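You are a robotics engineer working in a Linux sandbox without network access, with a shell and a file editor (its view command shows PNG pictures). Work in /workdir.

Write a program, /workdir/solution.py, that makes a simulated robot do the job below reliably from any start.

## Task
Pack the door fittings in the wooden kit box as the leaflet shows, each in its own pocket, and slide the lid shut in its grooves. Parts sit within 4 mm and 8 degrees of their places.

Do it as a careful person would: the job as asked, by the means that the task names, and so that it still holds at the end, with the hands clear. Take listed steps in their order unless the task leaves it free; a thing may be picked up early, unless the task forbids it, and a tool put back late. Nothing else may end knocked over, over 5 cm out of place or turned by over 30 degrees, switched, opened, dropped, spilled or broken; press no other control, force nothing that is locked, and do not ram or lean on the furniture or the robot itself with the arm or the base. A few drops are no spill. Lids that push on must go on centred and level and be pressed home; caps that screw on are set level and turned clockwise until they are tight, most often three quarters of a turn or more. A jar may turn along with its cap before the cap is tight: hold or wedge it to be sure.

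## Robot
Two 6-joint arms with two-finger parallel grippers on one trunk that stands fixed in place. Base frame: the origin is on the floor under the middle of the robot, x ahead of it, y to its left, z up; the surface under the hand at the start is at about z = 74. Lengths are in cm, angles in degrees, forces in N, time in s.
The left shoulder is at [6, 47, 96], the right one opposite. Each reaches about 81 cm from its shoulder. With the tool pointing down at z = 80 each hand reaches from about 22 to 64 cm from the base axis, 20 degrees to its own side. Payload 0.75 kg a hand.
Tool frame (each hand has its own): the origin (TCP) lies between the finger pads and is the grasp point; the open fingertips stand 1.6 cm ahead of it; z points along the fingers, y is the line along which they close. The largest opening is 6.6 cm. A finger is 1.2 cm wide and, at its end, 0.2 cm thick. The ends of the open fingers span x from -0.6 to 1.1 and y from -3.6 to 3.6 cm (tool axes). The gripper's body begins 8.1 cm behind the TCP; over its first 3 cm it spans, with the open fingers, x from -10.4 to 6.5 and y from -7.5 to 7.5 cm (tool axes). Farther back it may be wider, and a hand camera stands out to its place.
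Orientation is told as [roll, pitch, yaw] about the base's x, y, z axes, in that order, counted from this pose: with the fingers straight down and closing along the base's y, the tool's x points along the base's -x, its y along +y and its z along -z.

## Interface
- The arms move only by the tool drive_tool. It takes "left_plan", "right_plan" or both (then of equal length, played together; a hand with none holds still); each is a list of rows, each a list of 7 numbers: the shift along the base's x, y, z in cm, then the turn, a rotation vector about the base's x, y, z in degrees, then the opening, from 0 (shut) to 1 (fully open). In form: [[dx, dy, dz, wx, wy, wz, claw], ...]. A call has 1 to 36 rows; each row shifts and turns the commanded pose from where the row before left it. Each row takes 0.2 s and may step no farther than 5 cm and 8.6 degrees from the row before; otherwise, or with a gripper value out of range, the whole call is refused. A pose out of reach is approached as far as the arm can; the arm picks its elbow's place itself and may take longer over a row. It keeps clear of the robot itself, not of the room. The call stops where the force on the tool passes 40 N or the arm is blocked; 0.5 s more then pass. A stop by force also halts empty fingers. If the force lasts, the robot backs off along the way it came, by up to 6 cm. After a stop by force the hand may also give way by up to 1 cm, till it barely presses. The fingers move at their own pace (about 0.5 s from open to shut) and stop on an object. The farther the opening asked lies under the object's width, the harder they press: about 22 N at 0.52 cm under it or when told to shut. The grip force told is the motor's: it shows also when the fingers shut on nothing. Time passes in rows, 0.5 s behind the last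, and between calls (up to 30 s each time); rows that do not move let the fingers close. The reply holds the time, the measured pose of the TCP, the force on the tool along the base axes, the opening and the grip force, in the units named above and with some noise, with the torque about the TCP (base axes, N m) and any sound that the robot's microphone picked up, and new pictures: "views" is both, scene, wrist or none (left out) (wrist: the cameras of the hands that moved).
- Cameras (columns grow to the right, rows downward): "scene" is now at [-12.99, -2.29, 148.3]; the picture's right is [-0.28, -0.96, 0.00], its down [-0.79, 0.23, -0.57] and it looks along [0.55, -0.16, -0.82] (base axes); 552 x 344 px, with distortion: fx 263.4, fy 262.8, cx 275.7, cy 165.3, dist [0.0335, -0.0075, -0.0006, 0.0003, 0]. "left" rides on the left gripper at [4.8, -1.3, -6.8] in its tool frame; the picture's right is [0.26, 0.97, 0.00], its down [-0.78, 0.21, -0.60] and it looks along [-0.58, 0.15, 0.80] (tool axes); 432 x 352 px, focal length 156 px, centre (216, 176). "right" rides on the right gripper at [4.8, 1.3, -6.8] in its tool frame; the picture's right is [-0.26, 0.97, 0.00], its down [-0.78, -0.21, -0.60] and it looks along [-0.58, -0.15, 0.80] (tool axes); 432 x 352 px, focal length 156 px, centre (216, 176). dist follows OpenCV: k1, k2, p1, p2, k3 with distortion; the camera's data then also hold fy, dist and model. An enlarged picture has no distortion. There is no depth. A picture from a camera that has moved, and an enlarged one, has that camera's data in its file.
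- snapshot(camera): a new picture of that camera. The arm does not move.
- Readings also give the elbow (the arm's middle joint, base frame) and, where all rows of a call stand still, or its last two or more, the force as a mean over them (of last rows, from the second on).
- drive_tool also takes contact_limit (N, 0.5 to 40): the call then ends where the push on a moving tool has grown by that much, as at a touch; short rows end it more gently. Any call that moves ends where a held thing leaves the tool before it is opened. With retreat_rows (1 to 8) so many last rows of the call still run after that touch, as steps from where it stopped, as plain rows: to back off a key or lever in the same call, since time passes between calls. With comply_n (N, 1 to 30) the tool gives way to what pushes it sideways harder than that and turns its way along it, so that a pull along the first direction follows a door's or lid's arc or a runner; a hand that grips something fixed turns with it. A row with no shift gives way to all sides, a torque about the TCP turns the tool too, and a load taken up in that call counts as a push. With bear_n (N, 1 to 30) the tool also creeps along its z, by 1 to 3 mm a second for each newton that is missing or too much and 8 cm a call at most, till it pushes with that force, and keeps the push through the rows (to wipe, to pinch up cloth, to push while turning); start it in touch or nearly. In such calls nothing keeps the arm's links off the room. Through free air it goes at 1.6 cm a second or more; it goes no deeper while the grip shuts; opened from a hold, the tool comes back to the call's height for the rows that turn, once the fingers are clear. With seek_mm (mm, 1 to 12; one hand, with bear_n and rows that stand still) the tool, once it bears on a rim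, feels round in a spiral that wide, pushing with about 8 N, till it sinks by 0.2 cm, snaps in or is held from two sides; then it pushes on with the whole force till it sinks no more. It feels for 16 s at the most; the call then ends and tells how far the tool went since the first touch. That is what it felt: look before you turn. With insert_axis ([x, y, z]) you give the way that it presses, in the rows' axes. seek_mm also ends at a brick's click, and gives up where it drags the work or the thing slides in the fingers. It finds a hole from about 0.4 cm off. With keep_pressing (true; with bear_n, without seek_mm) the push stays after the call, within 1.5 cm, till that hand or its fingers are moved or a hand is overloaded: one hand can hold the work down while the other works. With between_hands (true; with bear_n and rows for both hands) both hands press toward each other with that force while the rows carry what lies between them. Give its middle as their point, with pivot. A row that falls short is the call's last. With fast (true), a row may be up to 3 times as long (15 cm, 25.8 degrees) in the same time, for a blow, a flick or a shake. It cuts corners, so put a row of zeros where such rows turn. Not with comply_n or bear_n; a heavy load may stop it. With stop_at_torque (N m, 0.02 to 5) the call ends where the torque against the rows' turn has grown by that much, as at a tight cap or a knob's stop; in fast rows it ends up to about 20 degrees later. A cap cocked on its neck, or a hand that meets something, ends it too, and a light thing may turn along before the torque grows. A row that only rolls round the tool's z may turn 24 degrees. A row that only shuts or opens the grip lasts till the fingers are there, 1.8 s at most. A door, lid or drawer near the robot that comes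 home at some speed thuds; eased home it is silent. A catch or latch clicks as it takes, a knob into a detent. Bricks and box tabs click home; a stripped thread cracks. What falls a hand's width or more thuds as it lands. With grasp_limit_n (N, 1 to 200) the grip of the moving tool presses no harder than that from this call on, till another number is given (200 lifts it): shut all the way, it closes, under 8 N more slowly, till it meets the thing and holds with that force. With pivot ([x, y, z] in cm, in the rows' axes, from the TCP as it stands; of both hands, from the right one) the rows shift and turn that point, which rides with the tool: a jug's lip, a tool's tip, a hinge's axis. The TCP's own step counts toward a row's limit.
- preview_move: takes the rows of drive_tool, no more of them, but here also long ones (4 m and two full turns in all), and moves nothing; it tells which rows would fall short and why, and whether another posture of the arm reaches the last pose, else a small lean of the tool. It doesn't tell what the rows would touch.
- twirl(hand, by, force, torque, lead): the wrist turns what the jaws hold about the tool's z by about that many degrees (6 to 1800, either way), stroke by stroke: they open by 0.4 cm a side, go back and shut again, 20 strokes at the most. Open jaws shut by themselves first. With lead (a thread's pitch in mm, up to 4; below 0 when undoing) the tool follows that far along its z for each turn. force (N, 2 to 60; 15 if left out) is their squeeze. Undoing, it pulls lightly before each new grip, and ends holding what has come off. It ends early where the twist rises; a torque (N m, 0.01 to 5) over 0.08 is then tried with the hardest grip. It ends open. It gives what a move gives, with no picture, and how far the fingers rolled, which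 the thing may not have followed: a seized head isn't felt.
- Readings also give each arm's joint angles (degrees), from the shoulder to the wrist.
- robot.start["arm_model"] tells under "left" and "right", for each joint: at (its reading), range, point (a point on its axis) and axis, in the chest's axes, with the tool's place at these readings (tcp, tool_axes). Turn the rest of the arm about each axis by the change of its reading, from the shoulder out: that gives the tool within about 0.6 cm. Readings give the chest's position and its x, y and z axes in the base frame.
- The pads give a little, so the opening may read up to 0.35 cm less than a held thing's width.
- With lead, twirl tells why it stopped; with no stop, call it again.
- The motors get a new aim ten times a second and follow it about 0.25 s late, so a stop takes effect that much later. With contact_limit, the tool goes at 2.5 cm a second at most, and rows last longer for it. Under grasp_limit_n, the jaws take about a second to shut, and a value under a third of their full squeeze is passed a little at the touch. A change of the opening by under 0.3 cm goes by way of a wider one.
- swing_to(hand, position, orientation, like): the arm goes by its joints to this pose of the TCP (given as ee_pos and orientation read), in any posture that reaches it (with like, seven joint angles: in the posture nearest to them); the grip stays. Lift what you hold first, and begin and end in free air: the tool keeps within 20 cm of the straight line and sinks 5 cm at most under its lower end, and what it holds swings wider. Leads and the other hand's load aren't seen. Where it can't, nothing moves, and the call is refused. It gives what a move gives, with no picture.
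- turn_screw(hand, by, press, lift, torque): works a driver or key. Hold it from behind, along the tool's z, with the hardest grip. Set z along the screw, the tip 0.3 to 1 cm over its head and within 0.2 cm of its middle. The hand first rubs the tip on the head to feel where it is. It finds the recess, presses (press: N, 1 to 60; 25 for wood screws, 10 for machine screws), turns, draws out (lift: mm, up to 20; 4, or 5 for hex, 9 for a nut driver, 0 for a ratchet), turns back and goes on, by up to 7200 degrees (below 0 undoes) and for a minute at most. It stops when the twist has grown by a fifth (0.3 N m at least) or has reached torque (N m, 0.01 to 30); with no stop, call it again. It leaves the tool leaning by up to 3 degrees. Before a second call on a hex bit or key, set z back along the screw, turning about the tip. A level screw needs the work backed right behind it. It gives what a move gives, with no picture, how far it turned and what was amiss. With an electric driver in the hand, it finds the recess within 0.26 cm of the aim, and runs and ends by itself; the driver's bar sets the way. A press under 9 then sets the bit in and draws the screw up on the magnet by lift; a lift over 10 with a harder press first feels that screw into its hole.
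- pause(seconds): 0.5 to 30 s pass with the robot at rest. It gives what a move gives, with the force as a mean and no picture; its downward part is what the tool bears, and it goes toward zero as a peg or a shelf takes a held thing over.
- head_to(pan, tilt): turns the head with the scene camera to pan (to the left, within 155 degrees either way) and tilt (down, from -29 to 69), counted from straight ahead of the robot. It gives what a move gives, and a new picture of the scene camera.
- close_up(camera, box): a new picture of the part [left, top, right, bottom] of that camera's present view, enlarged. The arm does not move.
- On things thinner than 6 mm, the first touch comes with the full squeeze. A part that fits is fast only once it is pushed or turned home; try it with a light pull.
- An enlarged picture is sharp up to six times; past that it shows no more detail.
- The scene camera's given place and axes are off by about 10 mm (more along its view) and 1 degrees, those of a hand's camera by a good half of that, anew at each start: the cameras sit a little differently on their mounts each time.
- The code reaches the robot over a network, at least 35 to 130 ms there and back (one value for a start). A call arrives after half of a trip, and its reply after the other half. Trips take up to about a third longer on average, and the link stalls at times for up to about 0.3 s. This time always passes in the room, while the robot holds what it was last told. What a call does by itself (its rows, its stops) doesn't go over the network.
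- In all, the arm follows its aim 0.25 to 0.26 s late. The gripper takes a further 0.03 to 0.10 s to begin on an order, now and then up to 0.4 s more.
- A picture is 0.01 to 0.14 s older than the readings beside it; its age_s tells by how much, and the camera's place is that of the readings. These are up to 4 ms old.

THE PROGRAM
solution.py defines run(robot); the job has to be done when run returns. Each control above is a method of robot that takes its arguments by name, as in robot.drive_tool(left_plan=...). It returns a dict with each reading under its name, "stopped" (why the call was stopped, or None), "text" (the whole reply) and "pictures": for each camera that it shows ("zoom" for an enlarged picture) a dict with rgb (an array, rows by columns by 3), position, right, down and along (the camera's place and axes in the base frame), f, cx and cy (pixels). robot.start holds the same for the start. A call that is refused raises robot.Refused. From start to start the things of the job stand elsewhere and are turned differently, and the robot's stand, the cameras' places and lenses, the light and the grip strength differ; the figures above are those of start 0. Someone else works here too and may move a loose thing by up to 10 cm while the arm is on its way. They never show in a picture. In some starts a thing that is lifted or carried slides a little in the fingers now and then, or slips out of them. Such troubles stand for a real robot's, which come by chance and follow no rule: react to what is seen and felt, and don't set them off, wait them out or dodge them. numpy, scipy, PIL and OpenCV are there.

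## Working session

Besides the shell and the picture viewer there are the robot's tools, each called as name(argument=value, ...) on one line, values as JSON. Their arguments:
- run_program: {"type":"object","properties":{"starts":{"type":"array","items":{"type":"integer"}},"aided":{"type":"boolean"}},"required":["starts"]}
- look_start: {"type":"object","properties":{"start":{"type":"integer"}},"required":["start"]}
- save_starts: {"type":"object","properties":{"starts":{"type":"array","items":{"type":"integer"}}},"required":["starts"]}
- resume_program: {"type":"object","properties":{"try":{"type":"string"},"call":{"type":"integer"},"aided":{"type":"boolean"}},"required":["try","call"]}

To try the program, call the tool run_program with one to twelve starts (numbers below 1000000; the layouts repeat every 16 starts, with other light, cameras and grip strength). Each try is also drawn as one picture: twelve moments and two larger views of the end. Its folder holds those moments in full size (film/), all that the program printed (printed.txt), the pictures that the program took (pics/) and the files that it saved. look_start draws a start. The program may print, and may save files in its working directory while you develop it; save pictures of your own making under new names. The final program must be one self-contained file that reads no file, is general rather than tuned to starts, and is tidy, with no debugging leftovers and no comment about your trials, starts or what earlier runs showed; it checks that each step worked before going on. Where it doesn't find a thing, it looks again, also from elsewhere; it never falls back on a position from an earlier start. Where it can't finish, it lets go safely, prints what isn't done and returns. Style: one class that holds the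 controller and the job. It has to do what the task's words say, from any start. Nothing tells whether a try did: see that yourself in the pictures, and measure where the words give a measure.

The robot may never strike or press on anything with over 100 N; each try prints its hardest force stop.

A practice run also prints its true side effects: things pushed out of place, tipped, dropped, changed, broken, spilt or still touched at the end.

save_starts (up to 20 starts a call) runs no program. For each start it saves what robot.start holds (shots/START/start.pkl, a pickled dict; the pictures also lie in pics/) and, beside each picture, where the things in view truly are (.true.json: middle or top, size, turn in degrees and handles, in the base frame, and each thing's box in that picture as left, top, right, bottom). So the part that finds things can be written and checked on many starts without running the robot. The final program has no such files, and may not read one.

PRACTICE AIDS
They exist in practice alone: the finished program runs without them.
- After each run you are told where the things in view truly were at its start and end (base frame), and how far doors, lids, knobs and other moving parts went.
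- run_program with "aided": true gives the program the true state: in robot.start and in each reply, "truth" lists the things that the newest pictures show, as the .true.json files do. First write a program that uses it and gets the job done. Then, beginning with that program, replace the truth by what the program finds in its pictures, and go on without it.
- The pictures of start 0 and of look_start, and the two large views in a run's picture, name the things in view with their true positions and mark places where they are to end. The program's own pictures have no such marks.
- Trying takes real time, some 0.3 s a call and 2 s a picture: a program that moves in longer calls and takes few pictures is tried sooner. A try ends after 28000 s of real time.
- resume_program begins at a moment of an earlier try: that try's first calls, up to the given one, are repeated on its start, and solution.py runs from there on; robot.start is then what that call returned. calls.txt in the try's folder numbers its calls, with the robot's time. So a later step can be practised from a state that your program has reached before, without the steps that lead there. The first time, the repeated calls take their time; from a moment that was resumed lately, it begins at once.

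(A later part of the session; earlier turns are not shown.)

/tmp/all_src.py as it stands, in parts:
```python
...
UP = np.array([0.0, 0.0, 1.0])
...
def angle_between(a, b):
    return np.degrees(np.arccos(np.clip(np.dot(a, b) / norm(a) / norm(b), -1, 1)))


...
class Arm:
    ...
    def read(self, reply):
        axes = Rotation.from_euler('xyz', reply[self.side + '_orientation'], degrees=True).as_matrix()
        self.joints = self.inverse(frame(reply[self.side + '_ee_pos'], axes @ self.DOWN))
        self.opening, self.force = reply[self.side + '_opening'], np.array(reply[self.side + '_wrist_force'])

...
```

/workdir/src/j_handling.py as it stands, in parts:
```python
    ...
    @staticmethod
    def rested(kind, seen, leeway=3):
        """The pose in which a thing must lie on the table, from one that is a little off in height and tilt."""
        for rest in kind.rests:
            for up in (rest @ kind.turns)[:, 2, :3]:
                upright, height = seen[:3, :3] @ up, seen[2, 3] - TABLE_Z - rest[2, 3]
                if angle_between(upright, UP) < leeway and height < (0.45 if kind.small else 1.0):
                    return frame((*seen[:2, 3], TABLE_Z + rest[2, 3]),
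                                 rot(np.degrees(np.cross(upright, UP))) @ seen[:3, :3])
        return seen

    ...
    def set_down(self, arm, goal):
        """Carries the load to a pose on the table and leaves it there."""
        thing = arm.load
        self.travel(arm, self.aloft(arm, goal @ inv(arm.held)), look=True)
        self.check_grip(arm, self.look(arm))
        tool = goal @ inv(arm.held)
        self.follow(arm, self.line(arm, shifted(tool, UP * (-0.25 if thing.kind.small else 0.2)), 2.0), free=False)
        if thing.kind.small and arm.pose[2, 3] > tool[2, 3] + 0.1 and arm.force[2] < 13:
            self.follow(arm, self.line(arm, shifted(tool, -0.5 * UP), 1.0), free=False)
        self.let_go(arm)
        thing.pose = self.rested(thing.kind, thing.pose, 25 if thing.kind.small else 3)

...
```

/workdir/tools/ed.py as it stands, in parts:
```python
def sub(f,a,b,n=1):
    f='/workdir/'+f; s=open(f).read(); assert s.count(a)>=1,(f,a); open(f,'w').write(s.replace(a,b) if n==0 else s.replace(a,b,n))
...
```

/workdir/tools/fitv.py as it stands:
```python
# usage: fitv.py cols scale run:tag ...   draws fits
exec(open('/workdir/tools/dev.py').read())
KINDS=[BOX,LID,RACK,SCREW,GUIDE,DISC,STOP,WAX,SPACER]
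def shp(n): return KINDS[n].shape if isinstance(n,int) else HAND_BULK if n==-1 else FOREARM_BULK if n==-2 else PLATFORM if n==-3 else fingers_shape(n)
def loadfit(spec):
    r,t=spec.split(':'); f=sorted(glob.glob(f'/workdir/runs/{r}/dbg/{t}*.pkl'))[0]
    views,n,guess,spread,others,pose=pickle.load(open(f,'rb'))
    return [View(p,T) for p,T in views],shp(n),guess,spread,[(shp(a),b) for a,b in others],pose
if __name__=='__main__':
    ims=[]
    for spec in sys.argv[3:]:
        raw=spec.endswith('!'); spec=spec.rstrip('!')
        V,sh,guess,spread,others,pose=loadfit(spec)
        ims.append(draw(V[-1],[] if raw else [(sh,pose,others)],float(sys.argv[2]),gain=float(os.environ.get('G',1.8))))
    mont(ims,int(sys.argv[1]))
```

```bash
cd /workdir; grep -E "TROUBLE|STOP|grip |set_down|drag|guide |check_packing|DONE|stock" runs/040_start124/out.txt | grep -v " fit " | cut -c1-190; grep -n "guide" runs/040_start124/out.txt | grep " fit " | head -40 | cut -c1-150
```

```text
[218 534] TROUBLE there is no way to grip the coach screw in ['persist', 'pack', 'pack', 'take']
[222 544]   plan_drag [66.08 10.17 76.29] tilt 42 way [-3.9  -2.25  0.  ] [0. 0. 0.]
[226 558]   drag coach screw [67.91 11.83 74.59]
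[233 569] stock lid:0.1 box:0.3 spacer:0.5 spacer:0.7 spacer:0.6 disc:0.4 spacer:0.6 pot:0.3 stop:0.5 stop:0.5 disc:0.3 guide:0.4 screw:0.7 lacking []
[238 587]   grip coach screw at [63.89  9.77 74.59] left cost 20.3 tilt 29 final False op 1.6->0.81 held-plan [ 0.03  0.    0.16 -0.    0.34  0.  ]
[244 598]   set_down [41.62 19.88 74.59] -120
[248 606]   grip coach screw at [41.75 19.77 74.59] left cost 1.8 tilt 10 final True op 1.9->0.81 held-plan [-0.14  0.    0.04  0.    0.02  0.  ]
[266 647]   grip floor guide at [ 47.45 -33.52  74.77] right cost 29.7 tilt 3 final False op 6.1->4.32 held-plan [ 0.06  0.    0.12  0.   -0.19  0.  ]
[273 663]   set_down [ 48.12 -31.38  74.77] -30
[278 677]   grip floor guide at [ 48.28 -31.35  74.77] right cost 18.8 tilt 36 final False op 6.1->4.32 held-plan [0.03 0.   0.22 0.   0.36 0.  ]
[284 690]   set_down [ 48.12 -31.38  76.01] 90
[286 697] TROUBLE the floor guide is not where it was in ['pack', 'take', 'examine', 'sight']
[289 702]   search floor guide lacking 1
[295 710] stock lid:0.1 box:0.4 spacer:0.5 spacer:0.7 spacer:0.7 disc:0.4 spacer:0.6 pot:0.3 stop:0.5 stop:0.5 disc:0.3 guide:0.4 lacking []
[299 738]   grip floor guide at [ 48.38 -32.01  75.7 ] right cost 1.2 tilt 0 final True op 2.2->0.52 held-plan [ 0.01  0.   -0.17  0.   -0.11  0.  ]
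[307 752]   sink guide True 4 hover [-0.16 -0.04] end [-0.01  0.01  0.01 -0.25  0.14 -0.14] rim 1.35 lift 0.0 [1.17, 0.81, 0.23] Fz 7.8 tilt 0
[313 758]   inspect floor guide seated True TRUE [-0.01 -0.03 -0.05] yaw 0 tilt 0
[317 766]   grip anti-jump disc at [ 49.42 -43.1   74.91] right cost 0.1 tilt 0 final True op 5.1->3.25 held-plan [ 0.08  0.   -0.05  0.    0.02  0.  ]
[333 789]   grip anti-jump disc at [ 31.66 -31.5   74.91] right cost 0.6 tilt 9 final True op 5.1->3.22 held-plan [ 0.12  0.   -0.    0.   -0.21  0.  ]
[355 822]   grip track stop at [ 55.94 -35.19  75.8 ] right cost 0.4 tilt 0 final True op 4.1->2.35 held-plan [-0.02  0.   -0.06  0.   -0.27  0.  ]
[356 824]   STOP stopped in row 10 (right hand): the held thing left the tool; the commanded pose is now the measured one
[356 824] TROUBLE stopped in row 10 (right hand): the held thing left the tool; the commanded pose is now the measured one in ['insert', 'insert', 'travel', 'follow']
[365 842] stock lid:0.1 box:0.5 spacer:0.5 spacer:0.7 spacer:0.7 spacer:0.6 pot:0.3 stop:0.5 stop:0.3 lacking []
[370 860]   grip track stop at [ 63.71 -41.17  75.8 ] right cost 0.8 tilt 10 final True op 4.1->2.38 held-plan [-0.06  0.   -0.13  0.   -0.26  0.  ]
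[397 901]   grip track stop at [ 56.02 -33.15  75.2 ] right cost 25.5 tilt 0 final False op 5.3->3.57 held-plan [0.16 0.   0.21 0.   0.36 0.  ]
[403 913]   set_down [ 49.12 -34.12  75.2 ] 180
[407 923]   grip track stop at [ 49.34 -33.96  75.2 ] right cost 16.3 tilt 40 final False op 5.3->3.57 held-plan [0.   0.   0.05 0.   0.01 0.  ]
[413 934]   set_down [ 50.12 -38.12  75.8 ] 180
[417 945]   grip track stop at [ 50.36 -38.17  75.8 ] right cost 0.2 tilt 0 final True op 4.1->2.35 held-plan [-0.06  0.   -0.03  0.    0.3   0.  ]
[434 972]   grip wax pot at [ 41.33 -40.97  76.3 ] right cost 1.3 tilt 0 final True op 4.8->2.96 held-plan [-0.04  0.   -0.11  0.    0.26  0.  ]
[453 1006]   grip wall spacer at [31.34  9.54 75.91] right cost 5.1 tilt 19 final True op 4.3->2.49 held-plan [-0.17  0.    0.01  0.   -0.23  0.  ]
[475 1048]   grip wall spacer at [35.74 15.94 75.91] left cost 3.0 tilt 19 final True op 4.3->2.49 held-plan [-0.13  0.   -0.1   0.   -0.03  0.  ]
[496 1080]   grip wall spacer at [47.86 22.54 75.91] left cost 5.3 tilt 29 final True op 4.3->2.55 held-plan [-0.04  0.    0.11  0.    0.12  0.  ]
[518 1126]   grip wall spacer at [41.71  8.43 75.91] right cost 7.1 tilt 20 final True op 3.5->2.55 held-plan [-0.25  0.   -0.01  0.   -0.52  0.  ]
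[536 1160]   check_packing empty 0 TRUE-OFF []
[539 1175]   grip box at [ 36.76 -10.7   74.  ] right cost 2.6 tilt 9 final True op 2.6->0.87 held-plan [-0.1   0.   -0.02  0.    0.03  0.  ]
[546 1191]   grip lid at [ 29.74 -49.44  74.  ] right cost 1.0 tilt 10 final True op 3.3->1.54 held-plan [ 0.07  0.    0.06  0.   -0.07  0.  ]
[563 1227] DONE
46:[264 642]     fit 264_043_guide 0.60 109 [ 0.04  0.01  0.11  0.01 -0.33 -0.09]
49:[269 656]     fit 269_044_guide 0.55 102 [ 0.   -0.    0.05  0.28  0.18  0.15]
50:[269 656]     fit 269_045_guide 0.58 108 [ 0.03 -0.02  0.07 -0.96 -2.37 -0.01]
52:[275 672]     fit 275_046_guide 0.74 82 [ 0.07 -0.02  0.2  -0.11 -0.19 -0.17]
55:[280 684]     fit 280_047_guide 0.00 0 [-0.  0. -0.  0.  0.  0.]
56:[280 684]     fit 280_048_guide 0.22 9 [-0.    0.11  0.01  0.28  0.02  0.01]
58:[286 697]     fit 286_049_guide 0.27 55 [-0.18 -0.03 -0.14 -0.02  0.02  0.03]
66:[297 733]     fit 297_230_guide 0.72 154 [0.05 0.11 0.19 0.14 0.05 0.57]
70:[301 745]     fit 301_232_guide 0.68 112 [ 0.    0.    0.04 -0.07  0.09 -0.23]
71:[301 745]     fit 301_233_guide 0.65 125 [-0.02  0.04  0.06 -1.54 -1.93 -0.31]
73:[303 748]     fit 303_235_guide 0.65 120 [ 0.01 -0.    0.    0.05  0.29 -0.  ]
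74:[303 748]     fit 303_236_guide 0.73 135 [ 0.   -0.    0.    0.12  0.1  -0.11]
77:[309 753]     fit 309_238_guide 0.69 91 [-0.03  0.    0.02 -0.01 -1.53 -0.19]
78:[309 753]     fit 309_239_guide 0.67 89 [-0.01 -0.    0.03  0.04 -1.79 -0.34]
81:[313 758]     fit 313_241_guide 0.86 156 [ 0.02  0.08  0.07 -1.65  0.1   0.03]
329:[536 1160]     fit 536_420_guide 0.84 88 [-0.02  0.01 -0.01  0.72  0.04  0.25]
```

```bash
cd /workdir && python3 tools/fitv.py 3 1 040_start124:286_049 040_start124:280_047 040_start124:275_046; ls -la /tmp/a.png
```

```text
-rw-r--r-- 1 agent agent 551094 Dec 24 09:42 /tmp/a.png
```

View /tmp/a.png

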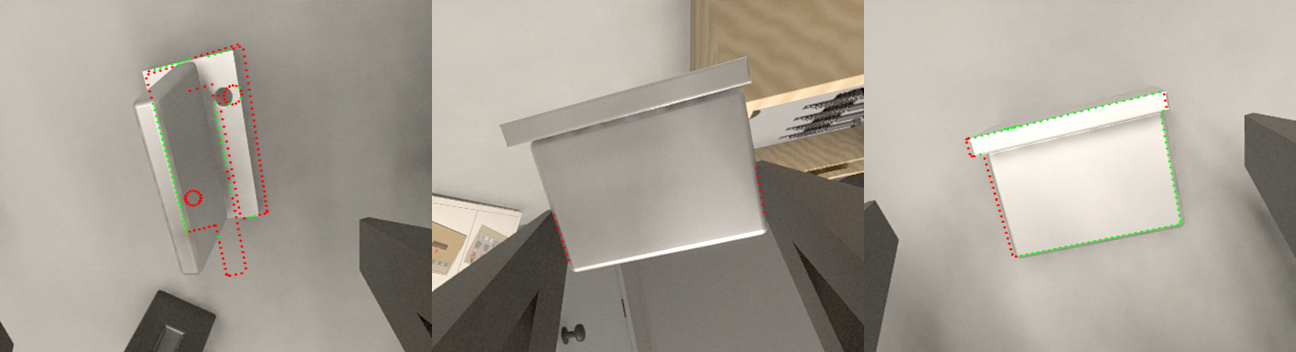

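```bash
cd /workdir && cat > /tmp/e.py <<'E'
exec(open('/workdir/tools/ed.py').read())
sub('src/j_handling.py','def rested(kind, seen, leeway=3):','def rested(kind, seen, leeway=1):')
sub('src/j_handling.py','''if angle_between(upright, UP) < leeway and height < (0.45 if kind.small else 1.0):''','''if angle_between(upright, UP) < 3 * leeway and height < (0.45 if kind.small else 1.0) * leeway:''')
sub('src/j_handling.py','25 if thing.kind.small else 3)','10 if thing.kind.small else 1)')
E
python3 /tmp/e.py && echo '{"topple":["guide","stop","pot","spacer"]}' > dev.json && python3 tools/build.py exp/dev.py exp/e7.py
```

```text
2658 lines
```

run_program(starts=[130,131,132,133,134,135], aided=true)

```text
start 130: the program ran to its end; ended at 1094 s after 488 calls; force stops 0; side effects: none; picture: runs/041_start130/film.png
truly, at the start (base frame, cm): wooden kit box middle [64.5, -10.9, 77.4], turned -96.0 degrees; sliding lid middle [40.7, -15.9, 75.2], turned -91.0 degrees; wall spacer middle [48.2, 18.9, 75.9], turned -108.0 degrees; wall spacer middle [35.4, 23.9, 75.9], turned 99.0 degrees; wall spacer middle [38.7, 4.1, 75.9], turned -113.0 degrees; wall spacer middle [44.9, 24.5, 75.9], turned 102.0 degrees; coach screw middle [68.3, 16.7, 74.6], turned 72.0 degrees; coach screw middle [58.2, 19.2, 76.0], turned -90.0 degrees; coach screw middle [47.9, 10.7, 74.6], turned 154.0 degrees; coach screw middle [55.5, 26.5, 74.6], turned -85.0 degrees; track stop middle [60.2, -33.1, 75.8], turned 96.0 degrees; track stop middle [41.9, -36.4, 75.8], turned 17.0 degrees; anti-jump disc middle [49.6, -39.5, 74.9], turned 95.0 degrees; anti-jump disc middle [44.7, -48.6, 74.9], turned -152.0 degrees; floor guide middle [71.9, -33.5, 75.7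], turned -50.0 degrees; wax pot middle [65.7, -36.9, 76.3], turned -20.0 degrees
truly, at the end (base frame, cm): wooden kit box middle [48.1, -7.6, 77.4], turned -88.0 degrees; sliding lid middle [47.7, -7.6, 80.8], turned -88.0 degrees; wall spacer middle [53.3, -0.9, 76.5], turned -140.0 degrees; wall spacer middle [53.6, -10.0, 76.5], turned 80.0 degrees; wall spacer middle [53.5, -5.5, 76.5], turned -143.0 degrees; wall spacer middle [53.3, 3.7, 76.5], turned -39.0 degrees; coach screw middle [44.3, -4.3, 76.0], turned -88.0 degrees; track stop middle [48.3, -10.3, 76.4], turned -88.0 degrees; track stop middle [48.6, -17.4, 76.4], turned 92.0 degrees; wax pot middle [53.7, -17.5, 76.9], turned -87.0 degrees
Setback: the fingers do not get round the floor guide
Setback: toppled on purpose
Setback: toppled on purpose
Setback: toppled on purpose
Setback: toppled on purpose
Setback: stopped in row 1 (left hand): the held thing left the tool; the commanded pose is now the measured one

start 131: the program ran to its end; ended at 1535 s after 607 calls; force stops 0; side effects: none; picture: runs/041_start131/film.png
truly, at the start (base frame, cm): wooden kit box middle [55.8, 0.7, 77.4], turned -93.0 degrees; sliding lid middle [34.6, -1.1, 75.2], turned -88.0 degrees; wall spacer middle [40.5, 21.2, 75.9], turned -8.0 degrees; wall spacer middle [63.7, 24.4, 75.9], turned -110.0 degrees; wall spacer middle [31.4, 27.9, 75.9], turned 32.0 degrees; wall spacer middle [29.1, 19.8, 75.9], turned -144.0 degrees; coach screw middle [48.3, 32.5, 76.0], turned -89.0 degrees; coach screw middle [48.4, 29.1, 76.0], turned -89.0 degrees; coach screw middle [44.1, 37.3, 74.6], turned -90.0 degrees; coach screw middle [39.0, 30.1, 74.6], turned -85.0 degrees; track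 stop middle [33.9, -25.4, 75.8], turned 30.0 degrees; track stop middle [39.9, -24.6, 75.8], turned -73.0 degrees; anti-jump disc middle [55.2, -24.8, 74.9], turned 11.0 degrees; anti-jump disc middle [43.8, -36.8, 74.9], turned 167.0 degrees; floor guide middle [29.7, -39.5, 75.7], turned 84.0 degrees; wax pot middle [47.0, -24.5, 76.3], turned 132.0 degrees
truly, at the end (base frame, cm): wooden kit box middle [49.0, -8.4, 77.4], turned -89.0 degrees; sliding lid middle [48.6, -8.4, 80.8], turned -89.0 degrees; wall spacer middle [54.1, 2.9, 76.5], turned 91.0 degrees; wall spacer middle [54.5, -10.9, 76.5], turned -64.0 degrees; wall spacer middle [54.3, -1.6, 76.5], turned 4.0 degrees; wall spacer middle [54.4, -6.2, 76.5], turned 147.0 degrees; coach screw middle [45.1, -5.1, 76.0], turned -88.0 degrees; track stop middle [49.4, -18.2, 76.4], turned 91.0 degrees; track stop middle [49.1, -11.1, 76.4], turned -89.0 degrees; anti-jump disc middle [43.8, -14.7, 76.1], turned 35.0 degrees; anti-jump disc middle [43.6, -9.8, 76.1], turned 94.0 degrees; floor guide middle [43.9, -19.8, 76.3], turned -89.0 degrees; wax pot middle [54.5, -18.3, 76.9], turned 123.0 degrees; nylon wheel middle [29.0, -90.5, 74.9], turned -90.0 degrees
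Setback: the track stop is not where it was
Setback: toppled on purpose
Setback: there is no way to grip the floor guide
Setback: the floor guide is not where it was
Setback: no further floor guide is to be found
Setback: no further floor guide is to be found
Setback: there is no way to grip the floor guide
Setback: the floor guide is not where it was
Setback: there is no way to grip the floor guide
Setback: the floor guide is not where it was
Setback: toppled on purpose
Setback: toppled on purpose
Setback: toppled on purpose

start 132: the program ran to its end; ended at 1034 s after 471 calls; force stops 0; side effects: none; picture: runs/041_start132/film.png
truly, at the start (base frame, cm): wooden kit box middle [58.9, -8.4, 77.4], turned -89.0 degrees; sliding lid middle [37.5, -2.8, 75.2], turned -85.0 degrees; wall spacer middle [38.0, 28.8, 75.9], turned 13.0 degrees; wall spacer middle [37.5, 17.8, 75.9], turned 102.0 degrees; wall spacer middle [39.4, 24.0, 75.9], turned -131.0 degrees; wall spacer middle [42.2, 16.4, 75.9], turned 99.0 degrees; coach screw middle [46.4, 24.8, 74.6], turned -177.0 degrees; coach screw middle [53.2, 24.2, 76.0], turned -90.0 degrees; coach screw middle [63.0, 25.5, 74.6], turned 41.0 degrees; coach screw middle [61.4, 14.7, 74.6], turned -72.0 degrees; track stop middle [54.7, -36.0, 75.8], turned -92.0 degrees; track stop middle [38.7, -26.6, 75.8], turned -10.0 degrees; anti-jump disc middle [35.9, -37.9, 74.9], turned -142.0 degrees; anti-jump disc middle [46.0, -34.9, 74.9], turned 55.0 degrees; floor guide middle [49.7, -41.5, 75.7], turned -164.0 degrees; wax pot middle [56.5, -27.6, 76.3], turned -65.0 degrees
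truly, at the end (base frame, cm): wooden kit box middle [49.0, -8.2, 77.4], turned -88.0 degrees; sliding lid middle [48.6, -8.2, 80.8], turned -88.0 degrees; wall spacer middle [54.3, -1.5, 76.5], turned -11.0 degrees; wall spacer middle [54.1, 3.2, 76.5], turned -31.0 degrees; wall spacer middle [54.6, -10.7, 76.5], turned 142.0 degrees; wall spacer middle [54.4, -6.1, 76.5], turned 15.0 degrees; track stop middle [49.3, -10.8, 76.4], turned -88.0 degrees; wax pot middle [54.6, -18.1, 76.9], turned 175.0 degrees
Setback: toppled on purpose
Setback: there is no way to grip the floor guide
Setback: there is no way to touch the floor guide
Setback: toppled on purpose
Setback: toppled on purpose
Setback: toppled on purpose

start 133: the program ran to its end; ended at 1137 s after 527 calls; force stops 0; side effects: none; picture: runs/041_start133/film.png
truly, at the start (base frame, cm): wooden kit box middle [60.8, -4.8, 77.4], turned -89.0 degrees; sliding lid middle [36.1, -5.8, 75.2], turned -90.0 degrees; wall spacer middle [34.7, 22.0, 75.9], turned -60.0 degrees; wall spacer middle [35.0, 14.2, 75.9], turned -79.0 degrees; wall spacer middle [29.8, 13.8, 75.9], turned -129.0 degrees; wall spacer middle [39.5, 28.0, 75.9], turned 141.0 degrees; coach screw middle [62.1, 27.7, 74.6], turned -160.0 degrees; coach screw middle [32.1, 29.9, 74.6], turned 103.0 degrees; coach screw middle [57.6, 16.7, 74.6], turned 141.0 degrees; coach screw middle [39.4, 19.3, 74.6], turned 0.0 degrees; track stop middle [40.3, -27.3, 75.8], turned 11.0 degrees; track stop middle [70.5, -31.9, 75.8], turned 34.0 degrees; anti-jump disc middle [54.7, -24.8, 74.9], turned -60.0 degrees; anti-jump disc middle [69.3, -47.5, 74.9], turned 97.0 degrees; floor guide middle [31.4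, -35.2, 75.7], turned 4.0 degrees; wax pot middle [59.3, -37.8, 76.3], turned -177.0 degrees
truly, at the end (base frame, cm): wooden kit box middle [48.7, -8.9, 77.4], turned -90.0 degrees; sliding lid middle [48.3, -8.8, 80.8], turned -90.0 degrees; wall spacer middle [54.1, -11.4, 76.5], turned 33.0 degrees; wall spacer middle [54.1, -2.3, 76.5], turned -116.0 degrees; wall spacer middle [54.1, -6.8, 76.5], turned -178.0 degrees; wall spacer middle [54.1, 2.4, 76.5], turned -1.0 degrees; coach screw middle [44.9, 3.0, 76.0], turned -90.0 degrees; coach screw middle [44.9, -2.6, 76.0], turned -90.0 degrees; coach screw middle [44.9, -5.5, 76.0], turned -90.0 degrees; coach screw middle [44.9, 0.1, 76.0], turned -178.0 degrees; track stop middle [48.9, -11.5, 76.4], turned -90.0 degrees; track stop middle [48.9, -18.8, 76.4], turned 90.0 degrees; anti-jump disc middle [43.4, -10.0, 76.1], turned -43.0 degrees; anti-jump disc middle [43.4, -15.1, 76.1], turned -26.0 degrees; floor guide middle [43.5, -20.1, 76.3], turned 90.0 degrees
Setback: stopped in row 8 (left hand): the held thing left the tool; the commanded pose is now the measured one
Setback: toppled on purpose
Setback: there is no way to grip the floor guide
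Setback: the floor guide is not where it was
Setback: toppled on purpose
Setback: toppled on purpose
Setback: toppled on purpose
Setback: the wall spacer is not where it was

start 134: the program ran to its end; ended at 1921 s after 678 calls; force stops 1, the hardest at 40 N; side effects: none; picture: runs/041_start134/film.png
truly, at the start (base frame, cm): wooden kit box middle [54.5, -0.3, 77.4], turned -93.0 degrees; sliding lid middle [32.6, -4.1, 75.2], turned -95.0 degrees; wall spacer middle [32.5, 36.4, 75.9], turned -34.0 degrees; wall spacer middle [36.0, 27.3, 75.9], turned 162.0 degrees; wall spacer middle [40.2, 19.2, 75.9], turned -92.0 degrees; wall spacer middle [32.7, 21.5, 75.9], turned -146.0 degrees; coach screw middle [27.5, 21.1, 74.6], turned 174.0 degrees; coach screw middle [58.6, 29.8, 74.6], turned -85.0 degrees; coach screw middle [51.6, 35.2, 74.6], turned 90.0 degrees; coach screw middle [57.8, 22.9, 74.6], turned 150.0 degrees; track stop middle [58.7, -20.7, 75.8], turned 113.0 degrees; track stop middle [52.5, -38.5, 75.8], turned -114.0 degrees; anti-jump disc middle [37.0, -36.3, 74.9], turned -81.0 degrees; anti-jump disc middle [26.1, -34.1, 74.9], turned -26.0 degrees; floor guide middle [41.1, -29.4, 75.7], turned -84.0 degrees; wax pot middle [60.3, -33.5, 76.3], turned -171.0 degrees
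truly, at the end (base frame, cm): wooden kit box middle [48.0, -7.0, 77.4], turned -88.0 degrees; sliding lid middle [47.6, -6.9, 80.8], turned -88.0 degrees; wall spacer middle [53.0, 4.4, 76.5], turned -169.0 degrees; wall spacer middle [53.1, -0.2, 76.5], turned 142.0 degrees; wall spacer middle [53.5, -9.3, 76.5], turned 107.0 degrees; wall spacer middle [53.3, -4.8, 76.5], turned 178.0 degrees; coach screw middle [43.9, 1.8, 76.0], turned -88.0 degrees; anti-jump disc middle [42.8, -13.4, 76.1], turned -45.0 degrees; nylon wheel middle [29.0, -90.5, 74.9], turned -90.0 degrees
Setback: toppled on purpose
Setback: there is no way to grip the floor guide
Setback: the floor guide is not where it was
Setback: the floor guide is not where it was
Setback: the floor guide is not where it was
Setback: there is no way to grip the floor guide
Setback: the floor guide is not where it was
Setback: the floor guide is not where it was
Setback: toppled on purpose
Setback: toppled on purpose
Setback: toppled on purpose
Setback: the wall spacer is not where it was
Setback: stopped in row 21 (left hand): the held thing left the tool; the commanded pose is now the measured one
Setback: the floor guide is not where it was
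Setback: no further floor guide is to be found
Setback: stopped in row 11 (right hand): the force on the tool passed its limit at 40 N (the readings are from after the stop); the commanded pose is now the measured one
Setback: the floor guide is not where it was
Setback: the fingers missed the floor guide
Setback: no further floor guide is to be found

start 135: the program ran to its end; ended at 1065 s after 468 calls; force stops 0; side effects: none; picture: runs/041_start135/film.png
truly, at the start (base frame, cm): wooden kit box middle [58.0, 6.4, 77.4], turned -87.0 degrees; sliding lid middle [35.6, 1.2, 75.2], turned -89.0 degrees; wall spacer middle [30.9, 39.8, 75.9], turned -24.0 degrees; wall spacer middle [34.7, 28.6, 75.9], turned 160.0 degrees; wall spacer middle [33.5, 21.2, 75.9], turned 99.0 degrees; wall spacer middle [39.7, 38.4, 75.9], turned 169.0 degrees; coach screw middle [63.4, 30.8, 74.6], turned 143.0 degrees; coach screw middle [52.2, 41.4, 74.6], turned 82.0 degrees; coach screw middle [40.6, 29.7, 74.6], turned 175.0 degrees; coach screw middle [42.4, 42.8, 74.6], turned -86.0 degrees; track stop middle [56.3, -15.3, 75.8], turned 52.0 degrees; track stop middle [63.8, -18.8, 75.8], turned 162.0 degrees; anti-jump disc middle [49.0, -33.3, 74.9], turned -35.0 degrees; anti-jump disc middle [35.3, -22.4, 74.9], turned 7.0 degrees; floor guide middle [46.6, -17.5, 75.7], turned -179.0 degrees; wax pot middle [41.3, -26.3, 76.3], turned 165.0 degrees
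truly, at the end (base frame, cm): wooden kit box middle [48.6, -3.8, 77.4], turned -88.0 degrees; sliding lid middle [48.2, -3.7, 80.8], turned 92.0 degrees; wall spacer middle [53.7, 7.5, 76.5], turned -160.0 degrees; wall spacer middle [53.9, -1.6, 76.5], turned 151.0 degrees; wall spacer middle [54.1, -6.2, 76.5], turned 124.0 degrees; wall spacer middle [53.8, 3.1, 76.5], turned 140.0 degrees; coach screw middle [44.7, 2.3, 76.0], turned -88.0 degrees; coach screw middle [44.8, -0.5, 76.0], turned -88.0 degrees; coach screw middle [44.6, 5.1, 76.0], turned -88.0 degrees; track stop middle [48.9, -6.4, 76.4], turned -89.0 degrees; track stop middle [49.1, -13.6, 76.4], turned 92.0 degrees; anti-jump disc middle [43.5, -10.3, 76.1], turned -10.0 degrees; anti-jump disc middle [43.3, -5.1, 76.1], turned 16.0 degrees; floor guide middle [43.7, -15.2, 76.3], turned -88.0 degrees; wax pot middle [54.2, -13.6, 76.9], turned 123.0 degrees
Setback: toppled on purpose
Setback: the floor guide is not where it was
Setback: toppled on purpose
Setback: stopped in row 8 (right hand): the held thing left the tool; the commanded pose is now the measured one
Setback: toppled on purpose
Setback: the fingers missed the wall spacer
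```

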